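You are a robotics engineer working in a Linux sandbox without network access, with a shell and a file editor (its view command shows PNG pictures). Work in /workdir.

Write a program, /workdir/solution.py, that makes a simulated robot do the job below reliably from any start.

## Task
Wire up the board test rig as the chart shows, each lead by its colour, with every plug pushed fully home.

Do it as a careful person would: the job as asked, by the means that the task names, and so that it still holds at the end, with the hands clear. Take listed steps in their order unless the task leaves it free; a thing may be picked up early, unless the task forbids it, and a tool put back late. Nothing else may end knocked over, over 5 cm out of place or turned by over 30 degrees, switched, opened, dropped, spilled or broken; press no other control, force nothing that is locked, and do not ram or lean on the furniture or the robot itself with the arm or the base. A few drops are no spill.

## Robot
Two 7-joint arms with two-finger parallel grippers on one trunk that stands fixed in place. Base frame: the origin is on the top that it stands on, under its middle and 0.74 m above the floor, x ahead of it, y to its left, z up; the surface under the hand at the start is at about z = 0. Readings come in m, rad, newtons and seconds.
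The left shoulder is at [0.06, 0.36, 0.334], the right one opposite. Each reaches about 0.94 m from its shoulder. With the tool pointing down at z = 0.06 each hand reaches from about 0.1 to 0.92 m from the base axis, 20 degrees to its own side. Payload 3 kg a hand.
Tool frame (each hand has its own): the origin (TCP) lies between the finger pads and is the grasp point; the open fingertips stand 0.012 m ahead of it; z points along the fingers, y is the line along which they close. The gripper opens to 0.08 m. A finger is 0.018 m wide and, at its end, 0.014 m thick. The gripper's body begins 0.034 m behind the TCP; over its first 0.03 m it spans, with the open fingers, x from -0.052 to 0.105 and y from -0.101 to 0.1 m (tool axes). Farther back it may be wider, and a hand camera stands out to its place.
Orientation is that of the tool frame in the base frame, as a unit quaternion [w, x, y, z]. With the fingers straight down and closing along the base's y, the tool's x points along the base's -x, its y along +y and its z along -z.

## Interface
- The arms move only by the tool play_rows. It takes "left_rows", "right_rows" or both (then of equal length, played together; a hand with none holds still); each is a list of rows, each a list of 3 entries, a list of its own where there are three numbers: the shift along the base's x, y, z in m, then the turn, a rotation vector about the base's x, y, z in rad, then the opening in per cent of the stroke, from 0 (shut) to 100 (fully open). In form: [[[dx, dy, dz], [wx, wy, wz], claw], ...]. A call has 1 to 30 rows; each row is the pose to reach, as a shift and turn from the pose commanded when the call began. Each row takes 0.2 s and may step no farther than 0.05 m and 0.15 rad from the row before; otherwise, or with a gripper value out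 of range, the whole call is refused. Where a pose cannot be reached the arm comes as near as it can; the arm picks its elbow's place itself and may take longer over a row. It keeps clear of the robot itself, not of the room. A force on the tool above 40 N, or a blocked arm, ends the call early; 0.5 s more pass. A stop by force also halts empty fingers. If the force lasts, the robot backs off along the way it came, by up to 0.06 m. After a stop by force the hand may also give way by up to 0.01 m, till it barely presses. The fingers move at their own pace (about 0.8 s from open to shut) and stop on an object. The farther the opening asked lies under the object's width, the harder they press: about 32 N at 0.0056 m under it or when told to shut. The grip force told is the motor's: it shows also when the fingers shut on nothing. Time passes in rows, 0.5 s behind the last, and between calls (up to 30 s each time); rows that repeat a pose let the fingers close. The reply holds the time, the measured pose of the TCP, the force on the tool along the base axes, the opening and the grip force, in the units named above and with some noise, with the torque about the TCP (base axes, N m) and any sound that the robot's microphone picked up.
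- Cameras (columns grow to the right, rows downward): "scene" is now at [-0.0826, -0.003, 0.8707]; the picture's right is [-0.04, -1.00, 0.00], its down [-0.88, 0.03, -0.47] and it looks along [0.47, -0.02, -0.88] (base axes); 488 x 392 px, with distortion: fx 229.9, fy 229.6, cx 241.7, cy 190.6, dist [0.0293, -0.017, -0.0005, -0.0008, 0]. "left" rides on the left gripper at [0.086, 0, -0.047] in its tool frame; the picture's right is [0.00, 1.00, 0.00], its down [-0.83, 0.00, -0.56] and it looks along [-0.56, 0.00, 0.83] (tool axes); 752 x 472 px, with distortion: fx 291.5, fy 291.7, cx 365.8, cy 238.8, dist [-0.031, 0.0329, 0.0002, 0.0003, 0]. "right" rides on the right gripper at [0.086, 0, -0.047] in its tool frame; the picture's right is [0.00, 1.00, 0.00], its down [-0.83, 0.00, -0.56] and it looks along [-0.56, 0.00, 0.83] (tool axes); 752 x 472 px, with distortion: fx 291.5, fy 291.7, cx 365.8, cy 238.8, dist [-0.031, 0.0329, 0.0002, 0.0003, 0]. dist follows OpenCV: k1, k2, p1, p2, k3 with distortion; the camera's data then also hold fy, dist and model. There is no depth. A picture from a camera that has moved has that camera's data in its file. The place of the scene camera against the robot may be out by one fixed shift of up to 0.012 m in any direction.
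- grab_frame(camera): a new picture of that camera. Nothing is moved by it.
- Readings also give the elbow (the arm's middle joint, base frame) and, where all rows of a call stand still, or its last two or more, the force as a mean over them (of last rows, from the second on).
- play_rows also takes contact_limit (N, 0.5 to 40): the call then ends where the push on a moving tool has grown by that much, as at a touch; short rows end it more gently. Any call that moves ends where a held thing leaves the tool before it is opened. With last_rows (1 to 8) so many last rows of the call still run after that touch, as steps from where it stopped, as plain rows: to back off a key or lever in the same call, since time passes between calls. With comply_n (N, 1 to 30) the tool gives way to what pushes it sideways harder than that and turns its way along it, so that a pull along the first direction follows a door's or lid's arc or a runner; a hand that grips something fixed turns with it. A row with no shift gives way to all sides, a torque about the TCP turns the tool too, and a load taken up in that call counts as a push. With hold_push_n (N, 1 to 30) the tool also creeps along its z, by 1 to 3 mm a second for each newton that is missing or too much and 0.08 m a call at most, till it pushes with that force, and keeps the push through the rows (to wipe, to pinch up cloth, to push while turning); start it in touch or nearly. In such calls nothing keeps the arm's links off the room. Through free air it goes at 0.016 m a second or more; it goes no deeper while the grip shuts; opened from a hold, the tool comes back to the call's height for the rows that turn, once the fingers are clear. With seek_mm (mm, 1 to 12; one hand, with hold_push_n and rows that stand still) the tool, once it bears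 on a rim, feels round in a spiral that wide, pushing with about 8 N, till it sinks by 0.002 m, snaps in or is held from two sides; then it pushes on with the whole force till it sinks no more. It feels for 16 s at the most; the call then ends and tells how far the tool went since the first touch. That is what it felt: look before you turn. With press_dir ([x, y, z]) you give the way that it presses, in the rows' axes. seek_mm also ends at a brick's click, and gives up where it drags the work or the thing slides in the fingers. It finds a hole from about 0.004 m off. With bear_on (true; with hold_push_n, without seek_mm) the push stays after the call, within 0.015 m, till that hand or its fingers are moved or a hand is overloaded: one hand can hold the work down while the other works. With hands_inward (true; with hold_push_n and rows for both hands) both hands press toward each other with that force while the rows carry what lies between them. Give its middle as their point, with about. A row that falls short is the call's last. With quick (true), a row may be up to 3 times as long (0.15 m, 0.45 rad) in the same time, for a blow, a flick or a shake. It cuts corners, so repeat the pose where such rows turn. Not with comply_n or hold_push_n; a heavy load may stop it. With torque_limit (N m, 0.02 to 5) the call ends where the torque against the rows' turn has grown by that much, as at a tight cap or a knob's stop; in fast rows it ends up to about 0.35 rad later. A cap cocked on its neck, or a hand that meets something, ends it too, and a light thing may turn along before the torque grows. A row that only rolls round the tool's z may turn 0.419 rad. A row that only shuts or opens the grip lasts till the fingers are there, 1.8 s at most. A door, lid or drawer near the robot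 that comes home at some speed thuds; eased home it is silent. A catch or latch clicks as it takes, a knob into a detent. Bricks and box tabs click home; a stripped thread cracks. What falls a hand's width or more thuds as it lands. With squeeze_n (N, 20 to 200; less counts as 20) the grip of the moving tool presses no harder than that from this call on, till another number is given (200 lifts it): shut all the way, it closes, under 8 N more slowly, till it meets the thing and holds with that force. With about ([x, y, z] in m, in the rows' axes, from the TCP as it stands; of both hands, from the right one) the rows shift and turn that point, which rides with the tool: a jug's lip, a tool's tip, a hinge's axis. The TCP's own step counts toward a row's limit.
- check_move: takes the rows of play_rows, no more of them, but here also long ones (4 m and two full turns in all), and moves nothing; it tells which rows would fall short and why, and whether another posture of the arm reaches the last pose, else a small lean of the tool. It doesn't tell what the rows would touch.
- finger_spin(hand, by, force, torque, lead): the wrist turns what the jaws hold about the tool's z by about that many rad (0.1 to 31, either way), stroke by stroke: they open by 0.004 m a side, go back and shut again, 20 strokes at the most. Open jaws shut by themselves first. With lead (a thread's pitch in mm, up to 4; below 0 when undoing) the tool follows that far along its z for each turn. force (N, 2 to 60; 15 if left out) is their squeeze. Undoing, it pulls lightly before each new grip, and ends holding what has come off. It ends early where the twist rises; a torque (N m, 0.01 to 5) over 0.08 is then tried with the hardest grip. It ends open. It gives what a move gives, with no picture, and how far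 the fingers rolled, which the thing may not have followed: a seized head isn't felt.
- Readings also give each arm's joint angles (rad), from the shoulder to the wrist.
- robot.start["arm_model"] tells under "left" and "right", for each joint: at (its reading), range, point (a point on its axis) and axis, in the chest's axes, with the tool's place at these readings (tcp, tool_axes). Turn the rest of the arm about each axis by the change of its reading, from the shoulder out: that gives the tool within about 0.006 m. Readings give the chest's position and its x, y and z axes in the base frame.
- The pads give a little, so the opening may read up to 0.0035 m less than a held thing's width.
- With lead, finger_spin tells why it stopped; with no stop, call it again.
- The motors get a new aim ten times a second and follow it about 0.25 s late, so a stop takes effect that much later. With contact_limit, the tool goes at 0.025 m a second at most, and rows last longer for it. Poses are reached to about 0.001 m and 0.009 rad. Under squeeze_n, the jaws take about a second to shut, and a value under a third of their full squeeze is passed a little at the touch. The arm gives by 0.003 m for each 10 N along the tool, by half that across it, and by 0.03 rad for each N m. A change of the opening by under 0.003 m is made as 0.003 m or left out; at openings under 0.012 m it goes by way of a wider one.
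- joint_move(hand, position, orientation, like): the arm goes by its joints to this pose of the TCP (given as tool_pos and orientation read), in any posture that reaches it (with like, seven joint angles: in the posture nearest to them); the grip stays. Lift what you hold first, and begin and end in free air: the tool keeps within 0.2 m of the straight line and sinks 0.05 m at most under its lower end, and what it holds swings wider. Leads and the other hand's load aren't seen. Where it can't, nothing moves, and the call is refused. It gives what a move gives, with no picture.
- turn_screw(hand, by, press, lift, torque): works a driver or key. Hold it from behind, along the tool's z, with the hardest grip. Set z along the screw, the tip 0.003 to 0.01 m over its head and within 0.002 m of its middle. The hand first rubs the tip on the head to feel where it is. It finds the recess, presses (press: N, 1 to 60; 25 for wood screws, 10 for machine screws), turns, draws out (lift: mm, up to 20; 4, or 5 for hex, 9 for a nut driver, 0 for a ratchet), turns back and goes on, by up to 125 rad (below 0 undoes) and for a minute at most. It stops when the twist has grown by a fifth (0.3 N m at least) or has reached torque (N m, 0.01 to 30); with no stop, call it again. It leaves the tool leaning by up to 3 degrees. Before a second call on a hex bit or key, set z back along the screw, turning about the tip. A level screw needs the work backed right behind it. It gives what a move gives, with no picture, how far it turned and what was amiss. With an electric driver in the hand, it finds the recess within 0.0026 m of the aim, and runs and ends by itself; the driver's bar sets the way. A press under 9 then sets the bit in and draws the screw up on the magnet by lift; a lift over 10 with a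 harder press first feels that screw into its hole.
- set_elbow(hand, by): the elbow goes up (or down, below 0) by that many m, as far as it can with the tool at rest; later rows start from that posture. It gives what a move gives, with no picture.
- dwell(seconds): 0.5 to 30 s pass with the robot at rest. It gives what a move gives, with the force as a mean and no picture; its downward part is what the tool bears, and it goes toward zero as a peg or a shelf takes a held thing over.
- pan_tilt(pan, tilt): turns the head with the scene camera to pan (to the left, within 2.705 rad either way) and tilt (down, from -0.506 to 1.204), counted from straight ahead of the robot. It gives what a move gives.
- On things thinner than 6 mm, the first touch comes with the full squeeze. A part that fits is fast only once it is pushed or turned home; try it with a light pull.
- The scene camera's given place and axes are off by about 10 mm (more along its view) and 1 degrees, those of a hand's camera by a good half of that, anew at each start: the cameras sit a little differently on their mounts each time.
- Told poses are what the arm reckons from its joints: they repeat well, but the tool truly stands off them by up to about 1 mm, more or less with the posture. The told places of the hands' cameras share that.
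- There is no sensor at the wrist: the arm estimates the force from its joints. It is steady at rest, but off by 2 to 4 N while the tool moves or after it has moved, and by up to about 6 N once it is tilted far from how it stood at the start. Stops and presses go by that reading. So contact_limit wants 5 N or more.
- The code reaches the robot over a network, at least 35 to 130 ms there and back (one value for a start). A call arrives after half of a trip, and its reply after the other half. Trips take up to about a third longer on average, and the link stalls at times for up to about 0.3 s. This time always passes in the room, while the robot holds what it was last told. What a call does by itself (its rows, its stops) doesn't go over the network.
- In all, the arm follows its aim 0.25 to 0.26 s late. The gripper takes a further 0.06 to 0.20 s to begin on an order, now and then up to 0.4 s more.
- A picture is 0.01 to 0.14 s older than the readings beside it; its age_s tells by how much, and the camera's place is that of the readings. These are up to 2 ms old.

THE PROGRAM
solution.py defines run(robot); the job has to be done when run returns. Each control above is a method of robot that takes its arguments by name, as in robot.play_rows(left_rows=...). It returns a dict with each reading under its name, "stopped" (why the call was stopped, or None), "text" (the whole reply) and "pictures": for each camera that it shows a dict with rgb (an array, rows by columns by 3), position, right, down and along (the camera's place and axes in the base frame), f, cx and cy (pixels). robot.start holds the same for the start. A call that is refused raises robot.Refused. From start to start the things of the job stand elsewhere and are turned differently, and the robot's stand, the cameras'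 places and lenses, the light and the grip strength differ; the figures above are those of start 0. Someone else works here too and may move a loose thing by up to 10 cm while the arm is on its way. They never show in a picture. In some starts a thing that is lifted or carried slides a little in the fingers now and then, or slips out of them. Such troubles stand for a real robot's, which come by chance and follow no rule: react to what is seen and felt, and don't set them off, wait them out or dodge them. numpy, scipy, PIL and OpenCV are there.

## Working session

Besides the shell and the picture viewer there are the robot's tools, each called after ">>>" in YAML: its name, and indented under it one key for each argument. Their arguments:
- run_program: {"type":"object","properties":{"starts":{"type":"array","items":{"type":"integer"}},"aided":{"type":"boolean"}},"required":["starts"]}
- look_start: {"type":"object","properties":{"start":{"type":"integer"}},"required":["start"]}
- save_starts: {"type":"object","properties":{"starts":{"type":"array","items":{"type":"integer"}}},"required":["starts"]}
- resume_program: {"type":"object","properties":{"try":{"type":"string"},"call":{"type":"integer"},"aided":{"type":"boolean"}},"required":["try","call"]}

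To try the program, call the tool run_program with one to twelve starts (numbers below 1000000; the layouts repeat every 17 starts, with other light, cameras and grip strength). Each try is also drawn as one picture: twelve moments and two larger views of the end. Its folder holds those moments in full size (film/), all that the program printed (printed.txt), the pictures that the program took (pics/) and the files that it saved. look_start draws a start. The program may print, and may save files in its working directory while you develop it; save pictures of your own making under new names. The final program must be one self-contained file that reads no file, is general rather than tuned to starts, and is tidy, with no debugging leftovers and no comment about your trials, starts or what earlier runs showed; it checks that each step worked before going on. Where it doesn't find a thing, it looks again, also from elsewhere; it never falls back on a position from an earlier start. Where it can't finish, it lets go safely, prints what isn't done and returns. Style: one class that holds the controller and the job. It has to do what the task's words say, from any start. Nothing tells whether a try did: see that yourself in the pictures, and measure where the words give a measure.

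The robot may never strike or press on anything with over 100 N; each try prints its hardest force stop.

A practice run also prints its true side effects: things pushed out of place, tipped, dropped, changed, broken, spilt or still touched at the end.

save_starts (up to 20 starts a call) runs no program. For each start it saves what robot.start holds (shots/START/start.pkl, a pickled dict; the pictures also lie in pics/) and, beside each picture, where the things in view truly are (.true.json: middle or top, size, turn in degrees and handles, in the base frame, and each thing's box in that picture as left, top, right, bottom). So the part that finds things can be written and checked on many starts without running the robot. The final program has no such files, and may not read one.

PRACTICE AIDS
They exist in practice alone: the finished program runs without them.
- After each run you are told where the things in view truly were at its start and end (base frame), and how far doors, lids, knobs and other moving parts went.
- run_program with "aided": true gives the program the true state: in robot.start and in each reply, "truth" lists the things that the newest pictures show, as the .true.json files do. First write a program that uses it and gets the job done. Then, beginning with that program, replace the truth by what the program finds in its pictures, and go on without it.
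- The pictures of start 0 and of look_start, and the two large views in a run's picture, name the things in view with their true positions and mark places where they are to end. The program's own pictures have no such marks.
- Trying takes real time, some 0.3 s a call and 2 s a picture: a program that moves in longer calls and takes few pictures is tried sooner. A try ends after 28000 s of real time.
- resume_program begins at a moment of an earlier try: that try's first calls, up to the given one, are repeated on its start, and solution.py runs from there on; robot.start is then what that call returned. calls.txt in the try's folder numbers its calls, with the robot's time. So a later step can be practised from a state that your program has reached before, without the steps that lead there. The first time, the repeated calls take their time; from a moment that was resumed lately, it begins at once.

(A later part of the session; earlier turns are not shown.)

```bash
cd /workdir; sed -n 1,400p src/h_job.py
```

```text
# ---------------------------------------------------------------- the controller and the job

class RigWirer:
    """One hand works at a time while the other waits aside. A step that fails raises RuntimeError."""

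    def __init__(self, robot):
        self.robot = robot
        self.state = robot.start
        self.hand = None
        self.arms, self.nominal, self.opening, self.mount_error, self.rigs = {}, {}, {}, {}, {}
        for hand in HANDS:
            self.arms[hand] = arm_model(robot.start["arm_model"][hand], np.array(robot.start["chest position"]))
            self.nominal[hand] = compose(invert(self.pose(hand)), told_pose(robot.start["pictures"][hand]))
            self.opening[hand] = robot.start[hand + "_finger_gap"]
            self.mount_error[hand] = np.zeros(6)
        self.wiring = {}
        self.plugged = {}
        self.doubtful = set()
        self.loose = {colour: [] for colour in PLUGS}
        self.linked = set()
        self.moves = dict.fromkeys(PLUGS, 0)
        self.missed = []
        self.held = None
        self.squeeze = FULL_GRIP
        self.heard = {"snap": 0, "pop": 0}

    # ------------------------------------------------------------ readings and motion

    @property
    def arm(self):
        return self.arms[self.hand]

    @property
    def rig(self):
        return self.rigs[self.hand]

    @property
    def gap(self):
        return self.state[self.hand + "_finger_gap"]

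    @property
    def force(self):
        return np.array(self.state.get(self.hand + "_mean force", self.state[self.hand + "_force"]))

    @property
    def angles(self):
        return np.array(self.state[self.hand + "_joint angles"])

    def pose(self, hand=None):
        hand = hand or self.hand
        rotation = Rotation.from_quat(np.roll(self.state[hand + "_orientation"], -1))
        return np.array(self.state[hand + "_tool_pos"]), rotation.as_matrix()

    def call(self, control, **arguments):
        """Calls one of the robot's controls, and listens for plugs that snap in or pop out."""
        reply = control(**arguments)
        for sound in self.heard:
            self.heard[sound] += str(reply.get("heard")).count(sound)
        return reply

    def picture(self, camera):
        return self.call(self.robot.grab_frame, camera=camera)["pictures"][camera]

    def look(self):
        return make_view(self.picture(self.hand), self.nominal[self.hand], self.mount_error[self.hand])

    def play(self, shift=(0, 0, 0), swing=(0, 0, 0), step=0.02, hold=0, **limits):
        """Shifts and turns the tool evenly. With limits, tells whether one of them stopped the motion."""
        count = int(np.clip(np.ceil(max(np.linalg.norm(shift) / step, np.linalg.norm(swing) / 0.1)), 1, 30 - hold))
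        claw = float(np.clip(100 * self.opening[self.hand] / STROKE, 0, 100))
        rows = [[[float(v) * k / count for v in shift], [float(v) * k / count for v in swing], claw]
                for k in [*range(1, count + 1), *[count] * hold]]
        self.state = self.call(self.robot.play_rows, **{self.hand + "_rows": rows}, squeeze_n=self.squeeze, **limits)
        if self.state["stopped"] and not limits:
            raise RuntimeError(self.state["stopped"])
        return bool(self.state["stopped"])

    def move(self, goal, **options):
        """A short straight move. With limits, tells whether one of them stopped it."""
        position, rotation = self.pose()
        stopped = self.play(goal[0] - position, turn_between(rotation, goal[1]), **options)
        if not stopped and np.linalg.norm(self.pose()[0] - goal[0]) > 0.008:
            raise RuntimeError("the arm fell short of its goal")
        return stopped

    def set_fingers(self, opening, squeeze=FULL_GRIP):
        self.opening[self.hand], self.squeeze = opening, squeeze
        self.play(hold=2)

    def travel(self, *goals, tolerance=0.015, onward=()):
        """A long move near the straight lines through some poses, in postures that keep the elbow in and up."""
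        for cramped in [False] if self.held else [abs(self.angles[4]) > 2.7, True]:
            if cramped:
                any(self.joint_move(*way) for way in ways_out(self.arm, self.angles, self.pose()[0])[:30:5])
            path = plan_path(self.arm, self.angles, [self.pose(), *goals], onward, tolerance, bool(self.held))
            if path and all((self.carry if self.held else self.joint_move)(*stop) for stop in path):
                return
        raise RuntimeError("the way is out of the arm's reach")

    def drive(self, control, **arguments):
        self.state = self.call(control, hand=self.hand, **arguments)
        if self.state["stopped"]:
            raise RuntimeError(self.state["stopped"])

    def joint_move(self, goal, like):
        """Takes the arm to a pose in a given posture, and tells whether the robot found a way."""
        with contextlib.suppress(self.robot.Refused):
            self.drive(self.robot.joint_move, position=goal[0].tolist(), like=like.tolist(),
                       orientation=np.roll(Rotation.from_matrix(goal[1]).as_quat(), 1).tolist())
            return True
        return False

    def carry(self, goal, like):
        """A slow move that ends as soon as the held lead pulls. An arm that strays from its posture is set right."""
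        position, rotation = self.pose()
        if self.play(goal[0] - position, turn_between(rotation, goal[1]), step=0.01, contact_limit=10):
            raise RuntimeError("the lead is caught or has left the fingers")
        arrived = np.linalg.norm(self.pose()[0] - goal[0]) < 0.008
        extra = strain(self.arm, self.angles[None])[0] - strain(self.arm, like[None])[0]
        delicate = goal[0][2] > 0.15 or max(like[4], self.angles[4]) > 1.5
        if not arrived or extra > 6 or delicate and np.abs(self.angles - like).max() > 0.3:
            if self.joint_move(goal, like):
                return True
            self.ease()
        return arrived

    def ease(self):
        """Brings a strained arm into an easier posture, above all to keep its elbow off the wall."""
        if strain(self.arm, self.angles[None])[0] > 8:
            self.joint_move(self.pose(), easier_posture(self.arm, self.pose(), self.angles))

    def rise(self, height=CLEAR_HEIGHT):
        """Takes the hand straight up, and frees the open fingers of a cable that holds them back."""
        for opening, reach, limit in ((0.07, 1, 10), (0.006, 1, 10), (0.07, 1, 10), (0.07, 2, 10), (0.006, 2, 10),
                                      (0.07, 2, 22), (0.006, 1, 22)):
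            up = height - self.pose()[0][2]
            if up < 0.01 or not self.play([0, 0, up], step=0.006, contact_limit=limit) or self.held:
                return
            self.shed_cable(opening, reach)
        raise RuntimeError("a cable holds the hand back")

    def shed_cable(self, opening, reach):
        """A cable sticks to a finger or hangs round both: they open wide and give way to its pull, or they shut."""
        position, rotation = self.pose()
        side = rotation[:, 1] * np.sign(self.force @ rotation[:, 1])
        self.play([0, 0, np.clip(0.075 - position[2], -0.02 * reach, 0)])
        if opening > 0.01:
            self.opening[self.hand] = opening
            self.play(0.04 * reach * side * [1, 1, 0], step=0.008, hold=3, contact_limit=10)
        else:
            self.set_fingers(0.0, LIGHT_GRIP)
            self.set_fingers(self.gap + opening)

    def park(self):
        self.rise()
        self.travel((PARK * [1, -inward(self.arm), 1], fingers_down(0, 0.7)), tolerance=0.05)

    def use(self, hand):
        if hand != self.hand:
            self.park()
            self.hand = hand
            self.travel((np.array([0.42, -0.2 * inward(self.arms[hand]), 0.35]), fingers_down()), tolerance=0.05)

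    # ------------------------------------------------------------ finding the rig

    def find_rig(self):
        """Parks the hands, spots the rig and reads its chart with the head, and measures it with each hand."""
        for self.hand in HANDS:
            self.opening[self.hand], (x, _, z) = 0.0, self.pose()[0]
            self.play([min(0.46 - x, 0), 0, max(0.52 - z, 0)], hold=2)
            self.park()
        pan, tilt = self.state["head pan, tilt"]
        for turn_by, lift_by in ((0, 0), (0, 0.15), (0.3, 0.1), (-0.3, 0.1)):
            if turn_by or lift_by:
                self.state = self.call(self.robot.pan_tilt, pan=pan + turn_by, tilt=tilt - lift_by)
            view = make_view(self.picture("scene"))
            guess = spot_rig(view)
            self.wiring = guess and read_chart(view, guess) or self.wiring
            if guess and self.wiring:
                break
        else:
            raise RuntimeError("the rig and its chart were not found")
        for hand in HANDS:
            self.use(hand)
            guess = self.measure_rig(guess)
            for aside in (0.0, -0.2 * inward(self.arms[hand])):
                self.look_down(place(guess, [-0.19, aside, 0]), 0.24)
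                self.note_links()

    def measure_rig(self, guess):
        """Pictures of the sockets from several sides give the rig's pose and how the camera sits."""
        side = 1 if self.hand == "left" else -1
        for extra in (0.0, 0.03, -0.03):
            pictures, rig = [], None
            for back, aside, height, yaw, tilt in ((0.10, 0.10, 0.15, 0.0, 0.5), (0.09, 0.02, 0.10, 0.3, 0.4),
                                                   (0.09, 0.14, 0.10, -0.3, 0.4), (0.07, 0.06, 0.07, 0.0, 0.2)):
                self.travel((place(rig or guess, [-back, side * aside + extra, height]),
                             fingers_down(side * yaw, tilt)), tolerance=0.025)
                pictures.append(self.picture(self.hand))
                rig = rig or match_sockets(make_view(pictures[-1]), guess)
                if rig is None:
                    break
            self.rise()
            result = rig and adjust(pictures, self.nominal[self.hand], rig)
            if result:
                self.rigs[self.hand], self.mount_error[self.hand] = result
                return self.rig
        raise RuntimeError("the sockets were not found")

    # ------------------------------------------------------------ finding the plugs

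    def free_sockets(self, colour):
        return [name for name in self.wiring[colour] if name not in self.plugged]

    def middle(self, colour):
        """The place along the rig midway between a lead's sockets."""
        return np.mean([SOCKETS[name] for name in self.wiring[colour]])

    def note_links(self):
        """Notes the leads that cross, but go to such different parts of the rig that they must not be hooked."""
        self.linked |= {pair for pair in crossings(self.loose) if np.ptp([*map(self.middle, pair)]) > 0.15}

    def look_down(self, point, height=0.15, nearest=-0.09):
        """Maps the bench from above a point and notes the loose plugs that show."""
        if point[1] * inward(self.arm) > 0.2 and len(self.rigs) == 2:
            self.use("left" if point[1] > 0 else "right")
        x, y, _ = within(self.rig, point)
        self.rise()
        self.travel((place(self.rig, [min(x, nearest) + 0.065, y, height]), self.rig[1] @ fingers_down(0, -0.35)))
        bench = bench_map(self.look(), self.rig, self.plugged)
        counts = {colour: len(self.free_sockets(colour)) for colour in self.wiring}
        bench.leads = map_leads(bench, self.rig, self.plugged)
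        bench.plugs = {colour: find_plugs(bench, self.rig, colour)[:count] if count else []
                       for colour, count in counts.items()}
        for colour, found in bench.plugs.items():
            for plug in found:
                survey_plug(plug, bench)
            unseen = [old for old in self.loose[colour] if (height > 0.2 or not on_map(bench, old.middle))
                      and all(np.linalg.norm(old.middle - plug.middle) > 0.03 for plug in found)]
            self.loose[colour] = (found + unseen)[:counts[colour]]
        return bench

    def survey(self):
        for y in sorted((-0.19, 0.19), key=lambda y: abs(y - self.pose()[0][1])):
            self.look_down(np.array([self.rig[0][0] - 0.19, y, 0]), 0.24)
        self.note_links()

    def locate(self, colour, rank=lambda plug: 0):
        """A bench map from above a lead's loose plugs, or above the first in rank if they lie apart.

        The bench is searched if they are not where they were last seen.
        """
        search = [(-0.17, y, 0.24) for y in (0.25, -0.25)] + [(-0.1, y, 0.15) for y in np.arange(-0.3, 0.41, 0.14)]
        search += [(-0.26, y, 0.24) for y in (0.35, 0.12, -0.12, -0.35)]
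        asides = itertools.cycle((0.0, 0.0, 0.045, -0.045, 0.09, -0.09))
        for looks in range(24):
            if self.loose[colour]:
                self.loose[colour].sort(key=rank)
                points = [plug.middle for plug in self.loose[colour]]
                point = np.mean(points, 0) if np.ptp(points, axis=0).max() < 0.09 else points[0]
                del self.loose[colour][0]
                bench = self.look_down(point + [0, next(asides), 0])
                if any(np.linalg.norm(plug.middle - point) < 0.06 or looks > 2 for plug in bench.plugs[colour]):
                    return bench
            elif search:
                x, y, height = search.pop(0)
                self.look_down(place(self.rig, [x, y, 0]), height)
        raise LookupError("no loose plug was found")

    # ------------------------------------------------------------ handling a plug

    def check_hold(self, shape):
        if not 2 * shape.half_width - 0.0028 < self.gap < shape.widest:
            raise RuntimeError("the plug is not between the fingers")

    def take(self, step):
        """Shuts the fingers on a plug, or lightly on its cable. A plug for a socket is taken higher and flattened."""
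        plug, grasp = step.plug, step.grasp
        self.missed.append(grasp)
        height = max(grasp.height, plug.shape.half_height - 0.0018) if step.name else grasp.height
        tool = shifted(self.approach(plug, grasp, step.bench), [0, 0, height - grasp.height])
        self.move(tool, step=0.002, hold=2, contact_limit=7)
        short = self.pose()[0] - tool[0]
        if np.linalg.norm(short) > 0.0055 or height + short[2] > plug.shape.half_height + 0.0005:
            raise RuntimeError("something lies under the hand")
        self.set_fingers(0.0, FULL_GRIP if grasp.on_body and not step.name else LIGHT_GRIP)
        if step.name and self.gap > THICKEST_CABLE:
            self.flatten(height + short[2] + 0.002)
        if grasp.on_body:
            self.check_hold(plug.shape)
        elif not EMPTY_GAP < self.gap < (plug.shape.widest if grasp.behind < 0.025 else THICKEST_CABLE):
            raise RuntimeError("the cable is not between the fingers")
        self.missed.pop()

    def approach(self, plug, grasp, bench):
        """Brings the open fingers right over a grasp; gives its pose after a second look from close by.

        Among hanging cables the fingers come down shut and push them aside, so that none gets between them.
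        """
        tool, sweeping = grasp.tool, grasp.hanging > 4
        self.travel((np.r_[tool[0][:2], CLEAR_HEIGHT], tool[1]), onward=[tool, *grasp.onward])
        self.opening[self.hand] = 0.0 if sweeping else grasp.opening
        self.move(shifted(tool, [0, 0, 0.046]), hold=1)
        if grasp.behind < 0.015:
            pose, fits = fit_plug(self.look(), grey_near(bench, plug.middle), plug.colour, plug.pose,
                                  [0.002, 0.003, 0.001, 0.05, 0.03, 0.06], 10.0)
            if fits.sum() > 20 and fits.mean() > 0.4:
                tool = grasp_pose(pose, grasp)
            elif grasp.hanging + grasp.lying == 0 and misses_near(tool, self.missed) < 2:
                raise RuntimeError("the plug is no longer where it was seen")
        above = shifted(tool, [0, 0, 0.0145 - grasp.height])
        if sweeping:
            start = shifted(above, sweep_start(self.rig, self.plugged, plug, tool))
            self.move(shifted(start, [0, 0, 0.032]), hold=1)
            self.move(start, step=0.005, contact_limit=8)
            self.move(above, step=0.005, contact_limit=8)
            self.set_fingers(grasp.opening)
        else:
            self.move(shifted(above, [0, 0, 0.006]))
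        return tool

    def flatten(self, press):
        """Presses a lightly held plug onto the bench, since its cable may have tipped it, and then grips it hard."""
        top = self.pose()[0][2]
        self.play([0, 0, -press], step=0.002, hold=2)
        self.set_fingers(0.0)
        self.play([0, 0, press - top + self.pose()[0][2]], hold=1)

    def draw_back(self, grasp):
        """Brings the held plug far enough from the rig to pass up by its knobs and the plugs that are in."""
        x, y, _ = within(self.rig, self.pose()[0])
        crowded = any(abs(SOCKETS[name] - y) < 0.05 + grasp.behind for name in self.plugged)
        room = x + min((0.08 if crowded else 0.055) + grasp.behind, 0.14)
        if room > 0.002:
            self.play(-room * self.rig[1][:, 0] + [0, 0, 0.002], step=0.005, contact_limit=25)

    def lift(self, plug, grasp):
        """Draws a plug out from under the cables that cross it or that its pin could scoop up, and lifts it."""
        tip, way = plug.shape.pin + 0.008, 0.0
        for points, rear in ((plug.hanging, -0.02 - 2 * grasp.behind), (plug.lying, -0.002)):
            x, y, _ = within(plug.pose, points).T
            crossing = x[(np.abs(y) < 0.009) & (x > rear) & (x < tip)]
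            if len(crossing) > 10:
                way = max(way, min(tip + 0.004 - np.median(crossing), 0.045))
        if way:
            self.play(-way * grasp.ahead + [0, 0, 0.003], step=0.005, contact_limit=8)
        self.draw_back(grasp)
        self.rise(CARRY_HEIGHT)

    def lay_out(self, step):
        """Lifts a whole lead till it hangs free of all others, and lands its far plug on a clear spot."""
        colour = step.plug.colour
        self.travel(*step.lifting, onward=step.landing[:1], tolerance=0.025)
        self.linked = {pair for pair in self.linked if colour not in pair}
        self.travel(*step.landing, onward=[(step.far_spot + [0.02, 0, CARRY_HEIGHT], fingers_down(0, step.grasp.tilt))])
        self.loose[colour], step.spots = [laid_plug(step.far_spot)], step.near_spots

    def lay_down(self, step):
        """Lays the held plug on a clear place, trailing it so that it lies straight."""
        plug, grasp = step.plug, step.grasp
        _, pose = laying_pose(self.arm, step.spots, grasp)
        trail = np.array([0 if grasp.on_body else min(grasp.behind, 0.04), 0, 0])
        self.travel((np.r_[(pose[0] + trail)[:2], CARRY_HEIGHT], pose[1]), onward=[pose])
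        self.move(shifted(pose, trail + [0, 0, 0.04]))
        self.move(pose, step=0.005, contact_limit=7)
        self.loose[plug.colour] = [laid_plug(pose[0] * [1, 1, 0] + [grasp.behind, 0, 0]), *self.other_plugs(plug)]
        self.release()

    def other_plugs(self, plug):
        return [other for other in self.loose[plug.colour] if other is not plug]

    def release(self):
        """Opens the fingers and takes them up.

        A cable may cling to one of them. So they shut once more, and rise till a plugged lead would be taut.
        """
        self.held, cable = None, self.gap < THICKEST_CABLE
        self.set_fingers(max(self.gap + 0.009, 0.015))
        if cable:
            self.rise(CARRY_HEIGHT)
            self.set_fingers(0.0, LIGHT_GRIP)
            self.set_fingers(0.015)
        self.rise(FREE_HEIGHT)
        if cable and self.plugged:
            self.ease()
            self.rise(TAUT_HEIGHT)

    def let_go(self):
        """After a step that failed: lays down whatever is held and takes the hand up out of the way."""
        if self.held and self.gap > EMPTY_GAP:
            try:
                self.draw_back(self.held.grasp)
                self.rise(CARRY_HEIGHT)
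                self.lay_down(self.held)
            except RuntimeError as trouble:
                print(f"The plug is put down on the spot: {trouble}")
        if self.opening[self.hand] == 0 and self.gap > EMPTY_GAP:
            self.play([0, 0, min(0.018 - self.pose()[0][2], 0)], step=0.005, contact_limit=8)
            self.release()
```

```bash
cd /workdir; sed -n 400,760p src/h_job.py
```

```text
            self.release()
        self.held = None
        if np.linalg.norm(self.force) > 12 and self.pose()[0][2] > 0.07:
            self.shed_cable(0.006, 2)
        self.rise(FREE_HEIGHT)

    def carry_out(self, step):
        """Takes a plug, and plugs it in if the step names a socket; else lays it down in a better place."""
        plug, grasp = step.plug, step.grasp
        self.take(step)
        self.held, hold = step, hold_on(self.pose(), plug, grasp, creep(plug, grasp))
        self.lift(plug, grasp)
        if step.lifting:
            self.lay_out(step)
        if not step.name:
            return self.lay_down(step)
        self.check_hold(plug.shape)
        socket = self.aim(plug, step.name, hold)
        self.doubtful.add(step.name)
        rest = self.enter(plug.shape, socket, hold)
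        self.level(plug.shape, socket, hold, rest)
        self.push_home(plug.shape, socket, hold, rest)
        self.leave_socket(plug, step.name)

    def leave_socket(self, plug, name):
        self.plugged[name], self.held = plug.colour, None
        self.doubtful.discard(name)
        self.loose[plug.colour] = self.other_plugs(plug)
        self.set_fingers(2 * plug.shape.half_width + 0.009)
        self.play(self.rig[1] @ [-0.012, 0, 0.03], step=0.012)
        self.rise(FREE_HEIGHT)

    def aim(self, plug, name, hold):
        """Carries the plug to its socket and looks past it; gives the socket's pose as the camera sees it."""
        socket = socket_point(self.rig, name), self.rig[1]
        side = np.sign(within(socket, self.pose()[0])[1]) or 1.0

        def tool_at(back, aside, up):
            return compose(socket, compose((np.array([-plug.shape.pin - back, aside, up]), np.eye(3)), invert(hold)))

        self.travel((tool_at(0.03, 0.018 * side, 0.045)[0], self.rig[1] @ fingers_down(0, 0.25)),
                    onward=[tool_at(0.012, 0, 0.028), tool_at(-plug.shape.pin, 0, 0)])
        for aside in (0.018, -0.018, 0.0):
            self.move(tool_at(0.012, aside * side, 0.028), hold=1)
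            self.check_hold(plug.shape)
            offset = socket_offset(self.look(), self.rig, name, self.plugged)
            if offset is not None:
                return shifted(socket, offset)
        return socket

    def tip(self, shape, socket, hold):
        """Where the tip of the held plug's pin is in a socket's frame."""
        return within(socket, place(compose(self.pose(), hold), [shape.pin, 0, 0]))

    def enter(self, shape, socket, hold):
        """Feeds the pin into the socket gently; feels for the hole, also higher and lower, if it meets the rim."""
        axis, self.heard["snap"] = socket[1][:, 0], 0
        start = compose(shifted(socket, -(shape.pin + 0.005) * axis), invert(hold))
        self.move(shifted(start, [0, 0, 0.024] - 0.004 * axis))
        for up in (0.0, 0.004, -0.004):
            if self.move(shifted(start, [0, 0, up] - 0.002 * axis), step=0.005, contact_limit=12):
                raise RuntimeError("the plug bumps into something before the socket")
            self.move(shifted(start, [0, 0, up]), hold=2)
            self.check_hold(shape)
            rest, enough = self.force, shape.entered + 0.001 * bool(up)
            self.play((enough + 0.008) * axis, step=0.0012, hold=2, contact_limit=12)
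            if self.tip(shape, socket, hold)[0] > enough:
                return rest
            self.play(-0.003 * axis, hold=1)
            self.play(hold=3, hold_push_n=12, seek_mm=4, press_dir=axis.tolist())
            if "sank" in str(self.state["stopped"]):
                enough = 0.002 + 0.0015 * bool(up)
            if self.heard["snap"] or self.tip(shape, socket, hold)[0] > enough:
                return rest
            self.play(-0.011 * axis, step=0.004, hold=1)
        raise RuntimeError("the pin does not enter the socket")

    def level(self, shape, socket, hold, rest):
        """A pin that found its hole only with the hand held higher points downward: the hand leans to level it."""
        higher = self.tip(shape, socket, hold)[2]
        if higher < 0.0017 or self.heard["snap"]:
            return
        self.play((self.force - rest) * GIVE / 2, step=0.004, hold=1, contact_limit=40)
        position, rotation = self.pose()
        for angle in np.arange(min(higher / (shape.pin + 0.003), 0.22), 0.05, -0.04):
            lean = turn(-angle * socket[1][:, 1])
            goal = socket[0] + lean @ (position - socket[0]), lean @ rotation
            if place(goal, HAND_POINTS)[:, 2].min() > 0.008:
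                self.move(goal, step=0.002, hold=1, contact_limit=15)
                return

    def push_home(self, shape, socket, hold, rest):
        """Pushes till the plug snaps home, giving way to side forces. One that jams is worked up and down."""
        axis, level = socket[1][:, 0], self.pose()[0][2]
        for lift in (0, 12, -12, 20, -20):
            for _ in range(7):
                load, depth = self.force - rest, self.tip(shape, socket, hold)[0]
                push = -load @ axis
                if self.heard["snap"]:
                    return
                self.check_hold(shape)
                if push > 32 or depth > shape.pin + 0.004 or (level - self.pose()[0][2]) * np.sign(lift) > 0.006:
                    break
                ahead = np.clip(shape.pin - depth + 0.001, 0.0015, (36 - push) * GIVE)
                self.play(ahead * axis + (load + push * axis - [0, 0, lift]) * GIVE, step=0.0012, hold=2,
                          contact_limit=40)
            self.play((self.force - rest) * GIVE, step=0.004, hold=2, contact_limit=40)
            if depth > shape.pin + 0.004:
                break
        if not self.heard["snap"]:
            raise RuntimeError("the plug does not snap home")

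    # ------------------------------------------------------------ choosing the next step

    def spots(self, plug, bench, wanted):
        """The places where a plug may be laid near the rig's y = wanted."""
        ends = [SOCKETS[name] for name in self.wiring[plug.colour] if name in self.plugged]
        ends += [rig_y(self.rig, other) for other in self.other_plugs(plug)]
        return clear_spots(self.rig, bench, plug.colour, wanted, ends[0] if ends else wanted + 0.1)

    def plan_step(self, hand, plug, bench, spots, name=None, extra=0.0):
        """A hand's step that takes a plug for a socket, or else to lay it on one of some spots, with its cost."""
        scene = self.arms[hand], self.rigs[hand], self.plugged, self.missed, plug
        cost, grasp = plugging_grasp(*scene, name) if name else fetching_grasp(*scene)
        if grasp and not name:
            cost += laying_pose(self.arms[hand], spots, grasp)[0]
        return SimpleNamespace(cost=cost + extra - 2 * plug.clarity + (hand != self.hand), hand=hand, plug=plug,
                               grasp=grasp, name=name, bench=bench, spots=spots, lifting=None)

    def perform(self, steps):
        """Carries out the cheapest of some steps and tells whether it worked."""
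        step = min(steps, key=lambda step: step.cost)
        if step.cost == np.inf:
            raise LookupError("a plug lies where no hand can take it")
        self.use(step.hand)
        return self.attempt(self.carry_out, step)

    def plug_one(self, colour):
        """Puts in one plug of a lead. If no grasp is fit for that, a plug is only laid in a better way."""
        for name in self.doubtful.intersection(self.wiring[colour]):
            return self.reseat(colour, name)
        bench = self.locate(colour)
        plugs = bench.plugs[colour]
        spots = {id(plug): self.spots(plug, bench, rig_y(self.rig, plug)) for plug in plugs}
        steps = [self.plan_step(hand, plug, bench, spots[id(plug)], name, extra)
                 for hand in HANDS for extra, plug, name in pair_up(self.rig, plugs, self.free_sockets(colour))]
        if all(step.cost == np.inf for step in steps):
            steps = [self.plan_step(hand, plug, bench, spots[id(plug)]) for hand in HANDS for plug in plugs]
        self.perform(steps)

    def shift_lead(self, colour, slot):
        """Moves a lead to a slot nearby, plug by plug, the leading one first."""
        way = np.sign(slot - np.mean([rig_y(self.rig, plug) for plug in self.loose[colour]]))
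        overview = self.look_down(place(self.rig, [-0.16, slot - 0.05 * way, 0]), 0.24)
        for side in (way, -way):
            def rank(plug):
                return -side * plug.middle[1]

            bench = self.locate(colour, rank)
            plug = min(bench.plugs[colour], key=rank)
            spots = self.spots(plug, overview, slot + side * LEAD_WIDTH / 2)
            in_place = np.linalg.norm((plug.middle - spots[0][1])[:2]) < 0.02
            if not (in_place or self.perform([self.plan_step(hand, plug, bench, spots) for hand in HANDS])):
                return

    def lift_lead(self, colour, slot):
        """Lifts a lead out from among the others and lays it in a slot, the held plug on the hand's inward side."""
        overview = self.look_down(place(self.rig, [-0.16, slot, 0]), 0.24)
        bench, steps = self.locate(colour), []
        for hand, plug in itertools.product(HANDS, bench.plugs[colour]):
            spots = self.landing_spots(hand, overview, colour, slot)
            step = self.plan_step(hand, plug, bench, spots)
            step.spots = self.spots(plug, bench, rig_y(self.rig, plug))
            if step.grasp and step.grasp.behind < 0.065:
                step.cost += self.plan_lifting(step, plug.cable[:20][-1][0], overview, spots)
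            else:
                step.cost = np.inf
            steps.append(step)
        self.perform(steps)

    def landing_spots(self, hand, overview, colour, slot):
        """The places for the far plug of a lead that a hand lands in a slot."""
        aside = inward(self.arms[hand]) * LEAD_WIDTH / 2
        return clear_spots(self.rigs[hand], overview, colour, slot - aside, slot + 4 * aside, (0.0, 2 * aside))

    def plan_lifting(self, step, bend, overview, spots):
        """Adds to a step the way to lift its lead over its bend and to land it on one of some spots; gives the cost."""
        arm, rig = self.arms[step.hand], self.rigs[step.hand]
        lifting, step.lifting = lifting_path(arm, bend, step.grasp)
        step.grasp.onward = [shifted(step.grasp.tool, [0, 0, 0.08]), step.lifting[0]]
        landing, step.far_spot, step.landing = landing_path(arm, rig, spots, step.grasp)
        far_y = within(rig, step.far_spot)[1]
        step.near_spots = clear_spots(rig, overview, step.plug.colour, far_y + inward(arm) * LEAD_WIDTH, far_y)
        return lifting + landing

    # ------------------------------------------------------------ checking the sockets

    def plug_in(self, colour, name):
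        """Looks at a socket from above; gives the plug of this colour that sticks in it, or None."""
        for aside in (0.0, 0.03, -0.03):
            bench = self.look_down(place(self.rig, [0, SOCKETS[name] + aside, 0]), 0.15, nearest=-0.03)
            plug = plug_at_socket(bench, (socket_point(self.rig, name), self.rig[1]), colour)
            if plug and (plug.out < OUT_LIMIT or aside):
                return plug
        return None

    def take_seated(self, plug, name):
        """Shuts the fingers on a plug that sticks in a socket, and gives the socket's pose."""
        socket = socket_point(self.rig, name), self.rig[1]
        grasp = socket_grasp(self.rig, plug, socket)
        self.travel((np.r_[grasp.tool[0][:2], CLEAR_HEIGHT], grasp.tool[1]), onward=[grasp.tool])
        self.opening[self.hand] = grasp.opening
        self.move(shifted(grasp.tool, [0, 0, 0.03]), hold=2)
        if self.move(grasp.tool, step=0.003, contact_limit=7):
            raise RuntimeError("something lies under the hand")
        self.set_fingers(0.0)
        self.check_hold(plug.shape)
        self.held = SimpleNamespace(hand=self.hand, plug=plug, grasp=grasp,
                                    spots=self.spots(plug, plug.bench, SOCKETS[name]))
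        return socket

    def reseat(self, colour, name):
        """Sees to a socket in which a plug may stick only in part: that plug is pushed home or else drawn out."""
        plug = self.plug_in(colour, name)
        if plug is None:
            return self.doubtful.discard(name)
        socket, self.heard["snap"] = self.take_seated(plug, name), 0
        try:
            self.push_home(plug.shape, socket, compose(invert(self.pose()), plug.pose), self.force)
        except RuntimeError:
            self.pull_out(plug, name)
            raise
        self.leave_socket(plug, name)

    def pull_out(self, plug, name):
        """Draws a held plug out of its socket, in short steps so that the fingers cannot slide onto its cable."""
        start, pops = self.pose()[0], self.heard["pop"]
        self.plugged.pop(name, None)
        self.doubtful.add(name)
        for _ in range(9):
            self.play(-0.004 * self.rig[1][:, 0], step=0.0012, hold=1, contact_limit=40)
            self.check_hold(plug.shape)
            if np.linalg.norm(self.pose()[0] - start) > plug.shape.pin:
                self.heard["pop"] = pops
                return self.doubtful.discard(name)
        raise RuntimeError("the plug does not come out")

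    def start_over(self, colour):
        """Retrieves a plug that cannot be had: the lead is unplugged, lifted by that end and laid out anew."""
        name = next(name for name in self.wiring[colour] if name in self.plugged)
        slot = np.clip(self.middle(colour) + self.rig[0][1], -0.2, 0.2) - self.rig[0][1]
        overview = self.look_down(place(self.rig, [-0.16, slot, 0]), 0.24)
        plug = self.plug_in(colour, name)
        if plug is None:
            del self.plugged[name]
            return
        socket, step = self.take_seated(plug, name), self.held
        self.plan_lifting(step, place(socket, [-0.17, 0, 0]), overview,
                          self.landing_spots(self.hand, overview, colour, slot))
        self.pull_out(plug, name)
        self.draw_back(step.grasp)
        self.rise(CARRY_HEIGHT)
        self.lay_out(step)
        self.lay_down(step)

    def inspect(self):
        """Looks at every plug that was put in, and strikes off those that are missing or stand out.

        For each pop that was heard, the plug that stands out farthest counts among these.
        """
        out = {}
        for name in sorted(self.plugged, key=lambda name: inward(self.arm) * SOCKETS[name]):
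            plug = self.plug_in(self.plugged[name], name)
            out[name] = plug.out if plug else np.inf
        faulty = [name for rank, name in enumerate(sorted(out, key=out.get, reverse=True))
                  if out[name] > OUT_LIMIT or rank < self.heard["pop"]]
        self.plugged = {name: colour for name, colour in self.plugged.items() if name not in faulty}
        self.doubtful.update(faulty)
        self.heard["pop"] = 0
        if faulty:
            raise RuntimeError(f"the plug was not home in {', '.join(faulty)}")

    # ------------------------------------------------------------ the job

    def attempt(self, action, *arguments):
        """Does something and tells whether it worked; if not, says why and frees the hand."""
        try:
            action(*arguments)
            return True
        except (RuntimeError, self.robot.Refused) as trouble:
            print(f"Trouble: {trouble}")
        for _ in range(2):
            with contextlib.suppress(RuntimeError, self.robot.Refused):
                self.let_go()
                break
        return False

    def connect(self, colour):
        attempts, self.missed = 0, []
        while self.free_sockets(colour):
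            if attempts == 10:
                raise LookupError("its plug cannot be brought home")
            count = len(self.plugged)
            self.attempt(self.plug_one, colour)
            attempts = 0 if len(self.plugged) > count else attempts + 1

    def choose_action(self, colours):
        """A lead to go on with, and what to do with it. One that is half in or out of sight comes first."""
        for colour in colours:
            if len(self.free_sockets(colour)) == 1 or self.doubtful.intersection(self.wiring[colour]):
                return colour, self.connect
        if len(colours) > 1:
            self.attempt(self.survey)
        for colour in colours:
            if not self.loose[colour]:
                return colour, self.locate
        colour, slot, lifted = next_action(self.rig, self.wiring, {colour: self.loose[colour] for colour in colours},
                                           self.linked, [colour for colour in colours if self.moves[colour] < 3])
        if slot is None:
            return colour, self.connect
        self.moves[colour], self.missed = self.moves[colour] + 1, []
        return colour, functools.partial(self.lift_lead if lifted else self.shift_lead, slot=slot)

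    def wire_up(self):
        """Sorts and connects the leads, till all have had their turn or a plug is heard to pop out."""
        waiting, restarted = set(), set()
        for _ in range(30):
            colours = [colour for colour in self.wiring if self.free_sockets(colour) and colour not in waiting]
            if not colours or self.heard["pop"]:
                return
            colour, action = self.choose_action(colours)
            try:
                self.attempt(action, colour)
            except LookupError as trouble:
                print(f"Trouble with the {colour} lead: {trouble}")
                self.doubtful.update(self.free_sockets(colour))
                if len(self.free_sockets(colour)) == 1 and colour not in restarted:
                    restarted.add(colour)
                    self.attempt(self.start_over, colour)
                else:
                    waiting.add(colour)

    def run(self):
        if any(self.attempt(self.find_rig) for _ in range(3)):
            for _ in range(5):
                self.wire_up()
                if self.attempt(self.inspect) and not any(map(self.free_sockets, self.wiring)):
                    break
        self.attempt(self.park)
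        if not self.wiring:
            print("Not done: no lead is connected, as the chart could not be read.")
        for colour in self.wiring:
            for name in self.free_sockets(colour):
                print(f"Not done: the {colour} lead is not in the socket {name}.")


def run(robot):
    RigWirer(robot).run()
```

```bash
cd /workdir; cat dev/hook.py | head -80; ls runs | tail -45; for r in runs/039* runs/040* runs/041*; do echo "== $r"; grep -E '^(> carry_out)' $r/notes.txt | grep -v "name=[a-z]" | head -0; done; grep -E '^(> carry_out)' runs/041_start162/notes.txt | head -12 | cut -c1-330
```

```text
# ================= practice only
import pickle as _pk, functools as _ft, traceback as _tb
np.set_printoptions(precision=1, suppress=True, linewidth=250)
_LOG = []; _F = [None]; _ST = SimpleNamespace(n=0, pic=None, truth=None, clock=0)
def _say(*a): print(*a, file=_F[0], flush=True)
def _pose(p): return '%s e%s' % (np.asarray(p[0]) * 1000, Rotation.from_matrix(p[1]).as_euler('xyz', degrees=True))
def _fmt(v):
    if isinstance(v, tuple) and len(v) == 2 and getattr(v[1], 'shape', 0) == (3, 3): return _pose(v)
    if isinstance(v, np.ndarray): return str(v * 1000) if v.size <= 7 else 'arr'
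    if isinstance(v, SimpleNamespace):
        if hasattr(v, 'clarity'): return '<%s %s yaw %.0f c%.2f%s>' % (v.colour, v.middle * 1000, np.degrees(yaw_of(v.pose[1])), v.clarity, ' out %.1f' % (v.out * 1000) if hasattr(v, 'out') else '')
        if hasattr(v, 'tilt'): return '<at %s yaw %.1f tilt %.2f b%d l%d h%d>' % (v.point[:2] * 1000, v.yaw, v.tilt, *[getattr(v, k, 0) for k in ('bodies', 'lying', 'hanging')])
        if hasattr(v, 'lifting'): return '%s %s %s >%s %s land %s cost %.1f' % ('PLUG' if getattr(v, 'name', 0) else 'FETCH', v.hand[0], _fmt(v.plug), getattr(v, 'name', 0) or '%.0f' % (getattr(v, 'near_spots', v.spots)[0][1][1] * 1000), _fmt(v.grasp), _fmt(getattr(v, 'far_spot', None)), getattr(v, 'cost', 0))
        if hasattr(v, 'plugs'): return ' '.join(_fmt(p) for c in v.plugs for p in v.plugs[c])
        return '_'
    if isinstance(v, (list, tuple)): return '(' + ', '.join(_fmt(x) for x in v) + ')'
    if isinstance(v, set): return str([tuple(x) for x in v])
    if isinstance(v, dict): return '{}'
    if isinstance(v, float): return '%.3f' % v
    return str(v)[:60]
def _slim(v):
    if isinstance(v, SimpleNamespace):
        if hasattr(v, 'grid'): return ('bench', _slim(v.view))
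        if hasattr(v, 'lifting'): return SimpleNamespace(**{k: _slim(x) for k, x in vars(v).items() if 'spots' not in k})
        if hasattr(v, 'lens') or hasattr(v, 'clarity'): return SimpleNamespace(**{k: x for k, x in vars(v).items() if k not in ('rgb', 'bench', 'bodies', 'lying', 'hanging')})
        return v
    if isinstance(v, np.ndarray): return v if v.size < 400 else None
    if isinstance(v, list) and len(v) > 100: return None
    if isinstance(v, (list, tuple)): return type(v)(_slim(x) for x in v)
    if isinstance(v, dict): return {k: _slim(x) for k, x in v.items()}
    return v if isinstance(v, (str, int, float, type(None), np.number)) else None
class _Proxy:
    def __init__(s, r): s.r = r; s.start = r.start; s.Refused = r.Refused
    def __getattr__(s, name):
        def call(**kw):
            _ST.n += 1
            try: l = getattr(s.r, name)(**kw)
            except s.r.Refused as e: _say('   #%d REFUSED' % _ST.n, name, e, np.array(kw.get('position', 0)) * 1000, np.array(kw.get('like', 0))); raise
            if name == 'grab_frame':
                _ST.pic = (_ST.n + 4, kw['camera']); _ST.truth = l.get('truth')
                _LOG.append(dict(f='pic', n=_ST.n, cam=kw['camera'], truth=_ST.truth, pic={k: v for k, v in l['pictures'][kw['camera']].items() if k != 'rgb'}))
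                _say('   #%d PIC' % _ST.n); return l
            h = kw.get('hand') or ('left' if 'left_rows' in kw else 'right'); _ST.clock = l['clock']
            cmd = np.array(kw[h + '_rows'][-1][0]) * 1000 if name == 'play_rows' else ''
            _say('   #%d %s %s t%.0f' % (_ST.n, name[:5], h[0], l['clock']), cmd, '->', np.array(l[h + '_tool_pos']) * 1000, 'F', np.array(l.get(h + '_mean force', l[h + '_force'])), 'g%.1f' % (l[h + '_finger_gap'] * 1000),
                 'q', np.array(l[h + '_joint angles']) if name != 'play_rows' or kw.get('contact_limit') == 10 else '', l.get('heard') or '', 'STOP ' + l['stopped'][:130] if l['stopped'] else '', l['text'][:300] if 'seek_mm' in kw else '')
            _LOG.append(dict(f='call', n=_ST.n, name=name, hand=h, state={k: v for k, v in l.items() if k not in ('pictures', 'text', 'truth')}))
            return l
        return call
def _wrap(f, method, before, cond=lambda a, k: True):
    @_ft.wraps(f)
    def g(*a, **k):
        b = a[1:] if method else a
        if before: _say('>', f.__name__, _fmt([x for x in b if not hasattr(x, 'grid') and not callable(x)]))
        try: r = f(*a, **k)
        except Exception as e:
            if before: _say('!!', f.__name__, repr(e))
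            raise
        if not cond(a, k): return r
        if f.__name__ == 'look': r.pic = _ST.pic; return r
        if f.__name__ == 'fit_plug': _say('=', 'fit', _pose(a[3]), '->', _pose(r[0]), '%d/%d' % (r[1].sum(), len(r[1])))
        elif r is not None or not before: _say('=', f.__name__, _fmt(r))
        _LOG.append(dict(f=f.__name__, n=_ST.n, args=_slim(b), kw=k, ret=_slim(r), pic=_ST.pic))
        if f.__name__ in ('approach', 'aim') and _ST.truth:
            col = b[0].colour if f.__name__ != 'look_down' else 'none'
            _say('  truth', [(np.array(t['centre']) * 1000, t['yaw'] + 90, t['tilt']) for t in _ST.truth if t['name'] == col + ' test plug'])
        return r
    return g
for _n in ('flatten', 'approach', 'carry_out', 'lay_out', 'aim', 'enter', 'push_home', 'level', 'let_go', 'lay_down', 'shed_cable', 'reseat', 'inspect', 'measure_rig', 'locate', 'check_plugs', 'read_chart', 'pull_out', 'start_over'):
    if hasattr(RigWirer, _n): setattr(RigWirer, _n, _wrap(getattr(RigWirer, _n), True, True))
for _n in ('look_down', 'look'): setattr(RigWirer, _n, _wrap(getattr(RigWirer, _n), True, False))
for _n in ('adjust', 'socket_offset', 'next_action', 'crossings', 'sweep_start', 'laying_pose', 'plug_at_socket', 'hold_on'):
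    if _n != 'hold_on': globals()[_n] = _wrap(globals()[_n], False, False)
fit_plug = _wrap(fit_plug, False, False, lambda a, k: a[5] not in (4.0, 5.0))
def print(*a, _p=print, **k):
    if 'file' in k or str(a[0]).startswith(('plugged', 'Trace')): _p(*a, **k)
    else: _p('PRINT', *a, file=_F[0])
def run(robot):
035_start94
035_start96
035_start97
035_start98
035_start99
036_start101
037_start91
038_start92
039_start105
039_start106
039_start108
039_start109
039_start111
039_start112
039_start113
039_start114
039_start115
039_start116
039_start117
039_start118
040_start119
040_start120
040_start121
040_start124
040_start125
040_start126
040_start127
040_start128
040_start133
040_start134
040_start135
040_start145
041_start146
041_start147
041_start148
041_start150
041_start151
041_start152
041_start154
041_start157
041_start159
041_start160
041_start162
041_start179
042_start162
== runs/039_start105
== runs/039_start106
== runs/039_start108
== runs/039_start109
== runs/039_start111
== runs/039_start112
== runs/039_start113
== runs/039_start114
== runs/039_start115
== runs/039_start116
== runs/039_start117
== runs/039_start118
== runs/040_start119
== runs/040_start120
== runs/040_start121
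== runs/040_start124
== runs/040_start125
== runs/040_start126
== runs/040_start127
== runs/040_start128
== runs/040_start133
== runs/040_start134
== runs/040_start135
== runs/040_start145
== runs/041_start146
== runs/041_start147
== runs/041_start148
== runs/041_start150
== runs/041_start151
== runs/041_start152
== runs/041_start154
== runs/041_start157
== runs/041_start159
== runs/041_start160
== runs/041_start162
== runs/041_start179
> carry_out (FETCH l <black [401.9 377.6   5. ] yaw 18 c1.95> >507 <at [-24.   0.] yaw -0.0 tilt 0.00 b1 l1 h0> land None cost -2.9)
> carry_out (FETCH l <black [441.9 343.5   7.2] yaw 13 c1.69> >457 <at [-53.8  -1.1] yaw -0.1 tilt 0.00 b0 l2 h0> land None cost -1.2)
> carry_out (FETCH l <blue [ 413.7 -180.     6.7] yaw -17 c1.93> >-263 <at [-24.   0.] yaw 0.0 tilt 0.00 b0 l0 h0> land None cost -2.7)
> carry_out (FETCH l <blue [ 426.4 -141.     6.1] yaw -6 c1.95> >-178 <at [-24.   0.] yaw -0.0 tilt 0.20 b0 l0 h0> land None cost -3.1)
> carry_out (PLUG l <white [380.   -9.1   5.7] yaw -5 c1.91> >jig USB <at [-21.   0.] yaw 0.0 tilt 0.25 b0 l0 h0> land None cost -2.8)
> carry_out (PLUG l <white [429.6 -63.9   5.5] yaw 2 c1.94> >flash unit USB <at [-21.   0.] yaw 0.0 tilt 0.25 b0 l0 h0> land None cost -2.9)
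> carry_out (PLUG r <green [357.9 144.    6.5] yaw 11 c1.93> >jig GND <at [-21.   0.] yaw 0.0 tilt 0.25 b0 l0 h0> land None cost -1.9)
> carry_out (PLUG r <green [355.6 184.5   7.3] yaw 41 c1.95> >voltage meter COM <at [-21.   0.] yaw 0.0 tilt 0.28 b0 l0 h0> land None cost -2.3)
> carry_out (PLUG l <red [424.4 274.9   6.9] yaw -35 c1.92> >current meter A <at [-21.   0.] yaw 0.2 tilt 0.40 b0 l0 h0> land None cost -1.0)
> carry_out (PLUG l <red [402.3 236.7   7.9] yaw -21 c1.96> >supply + <at [-21.   0.] yaw 0.2 tilt 0.48 b0 l0 h0> land None cost -0.8)
> carry_out (FETCH r <yellow [337.9  85.6   6.9] yaw 28 c1.90> >173 <at [-74.   -0.3] yaw 0.0 tilt 0.00 b0 l3 h0> land [380.5 122.7   0. ] cost 0.4)
> carry_out (PLUG l <black [369.5 516.8   4.8] yaw 67 c1.63> >supply - <at [-21.   0.] yaw 0.0 tilt 0.53 b0 l0 h0> land None cost -0.4)
```

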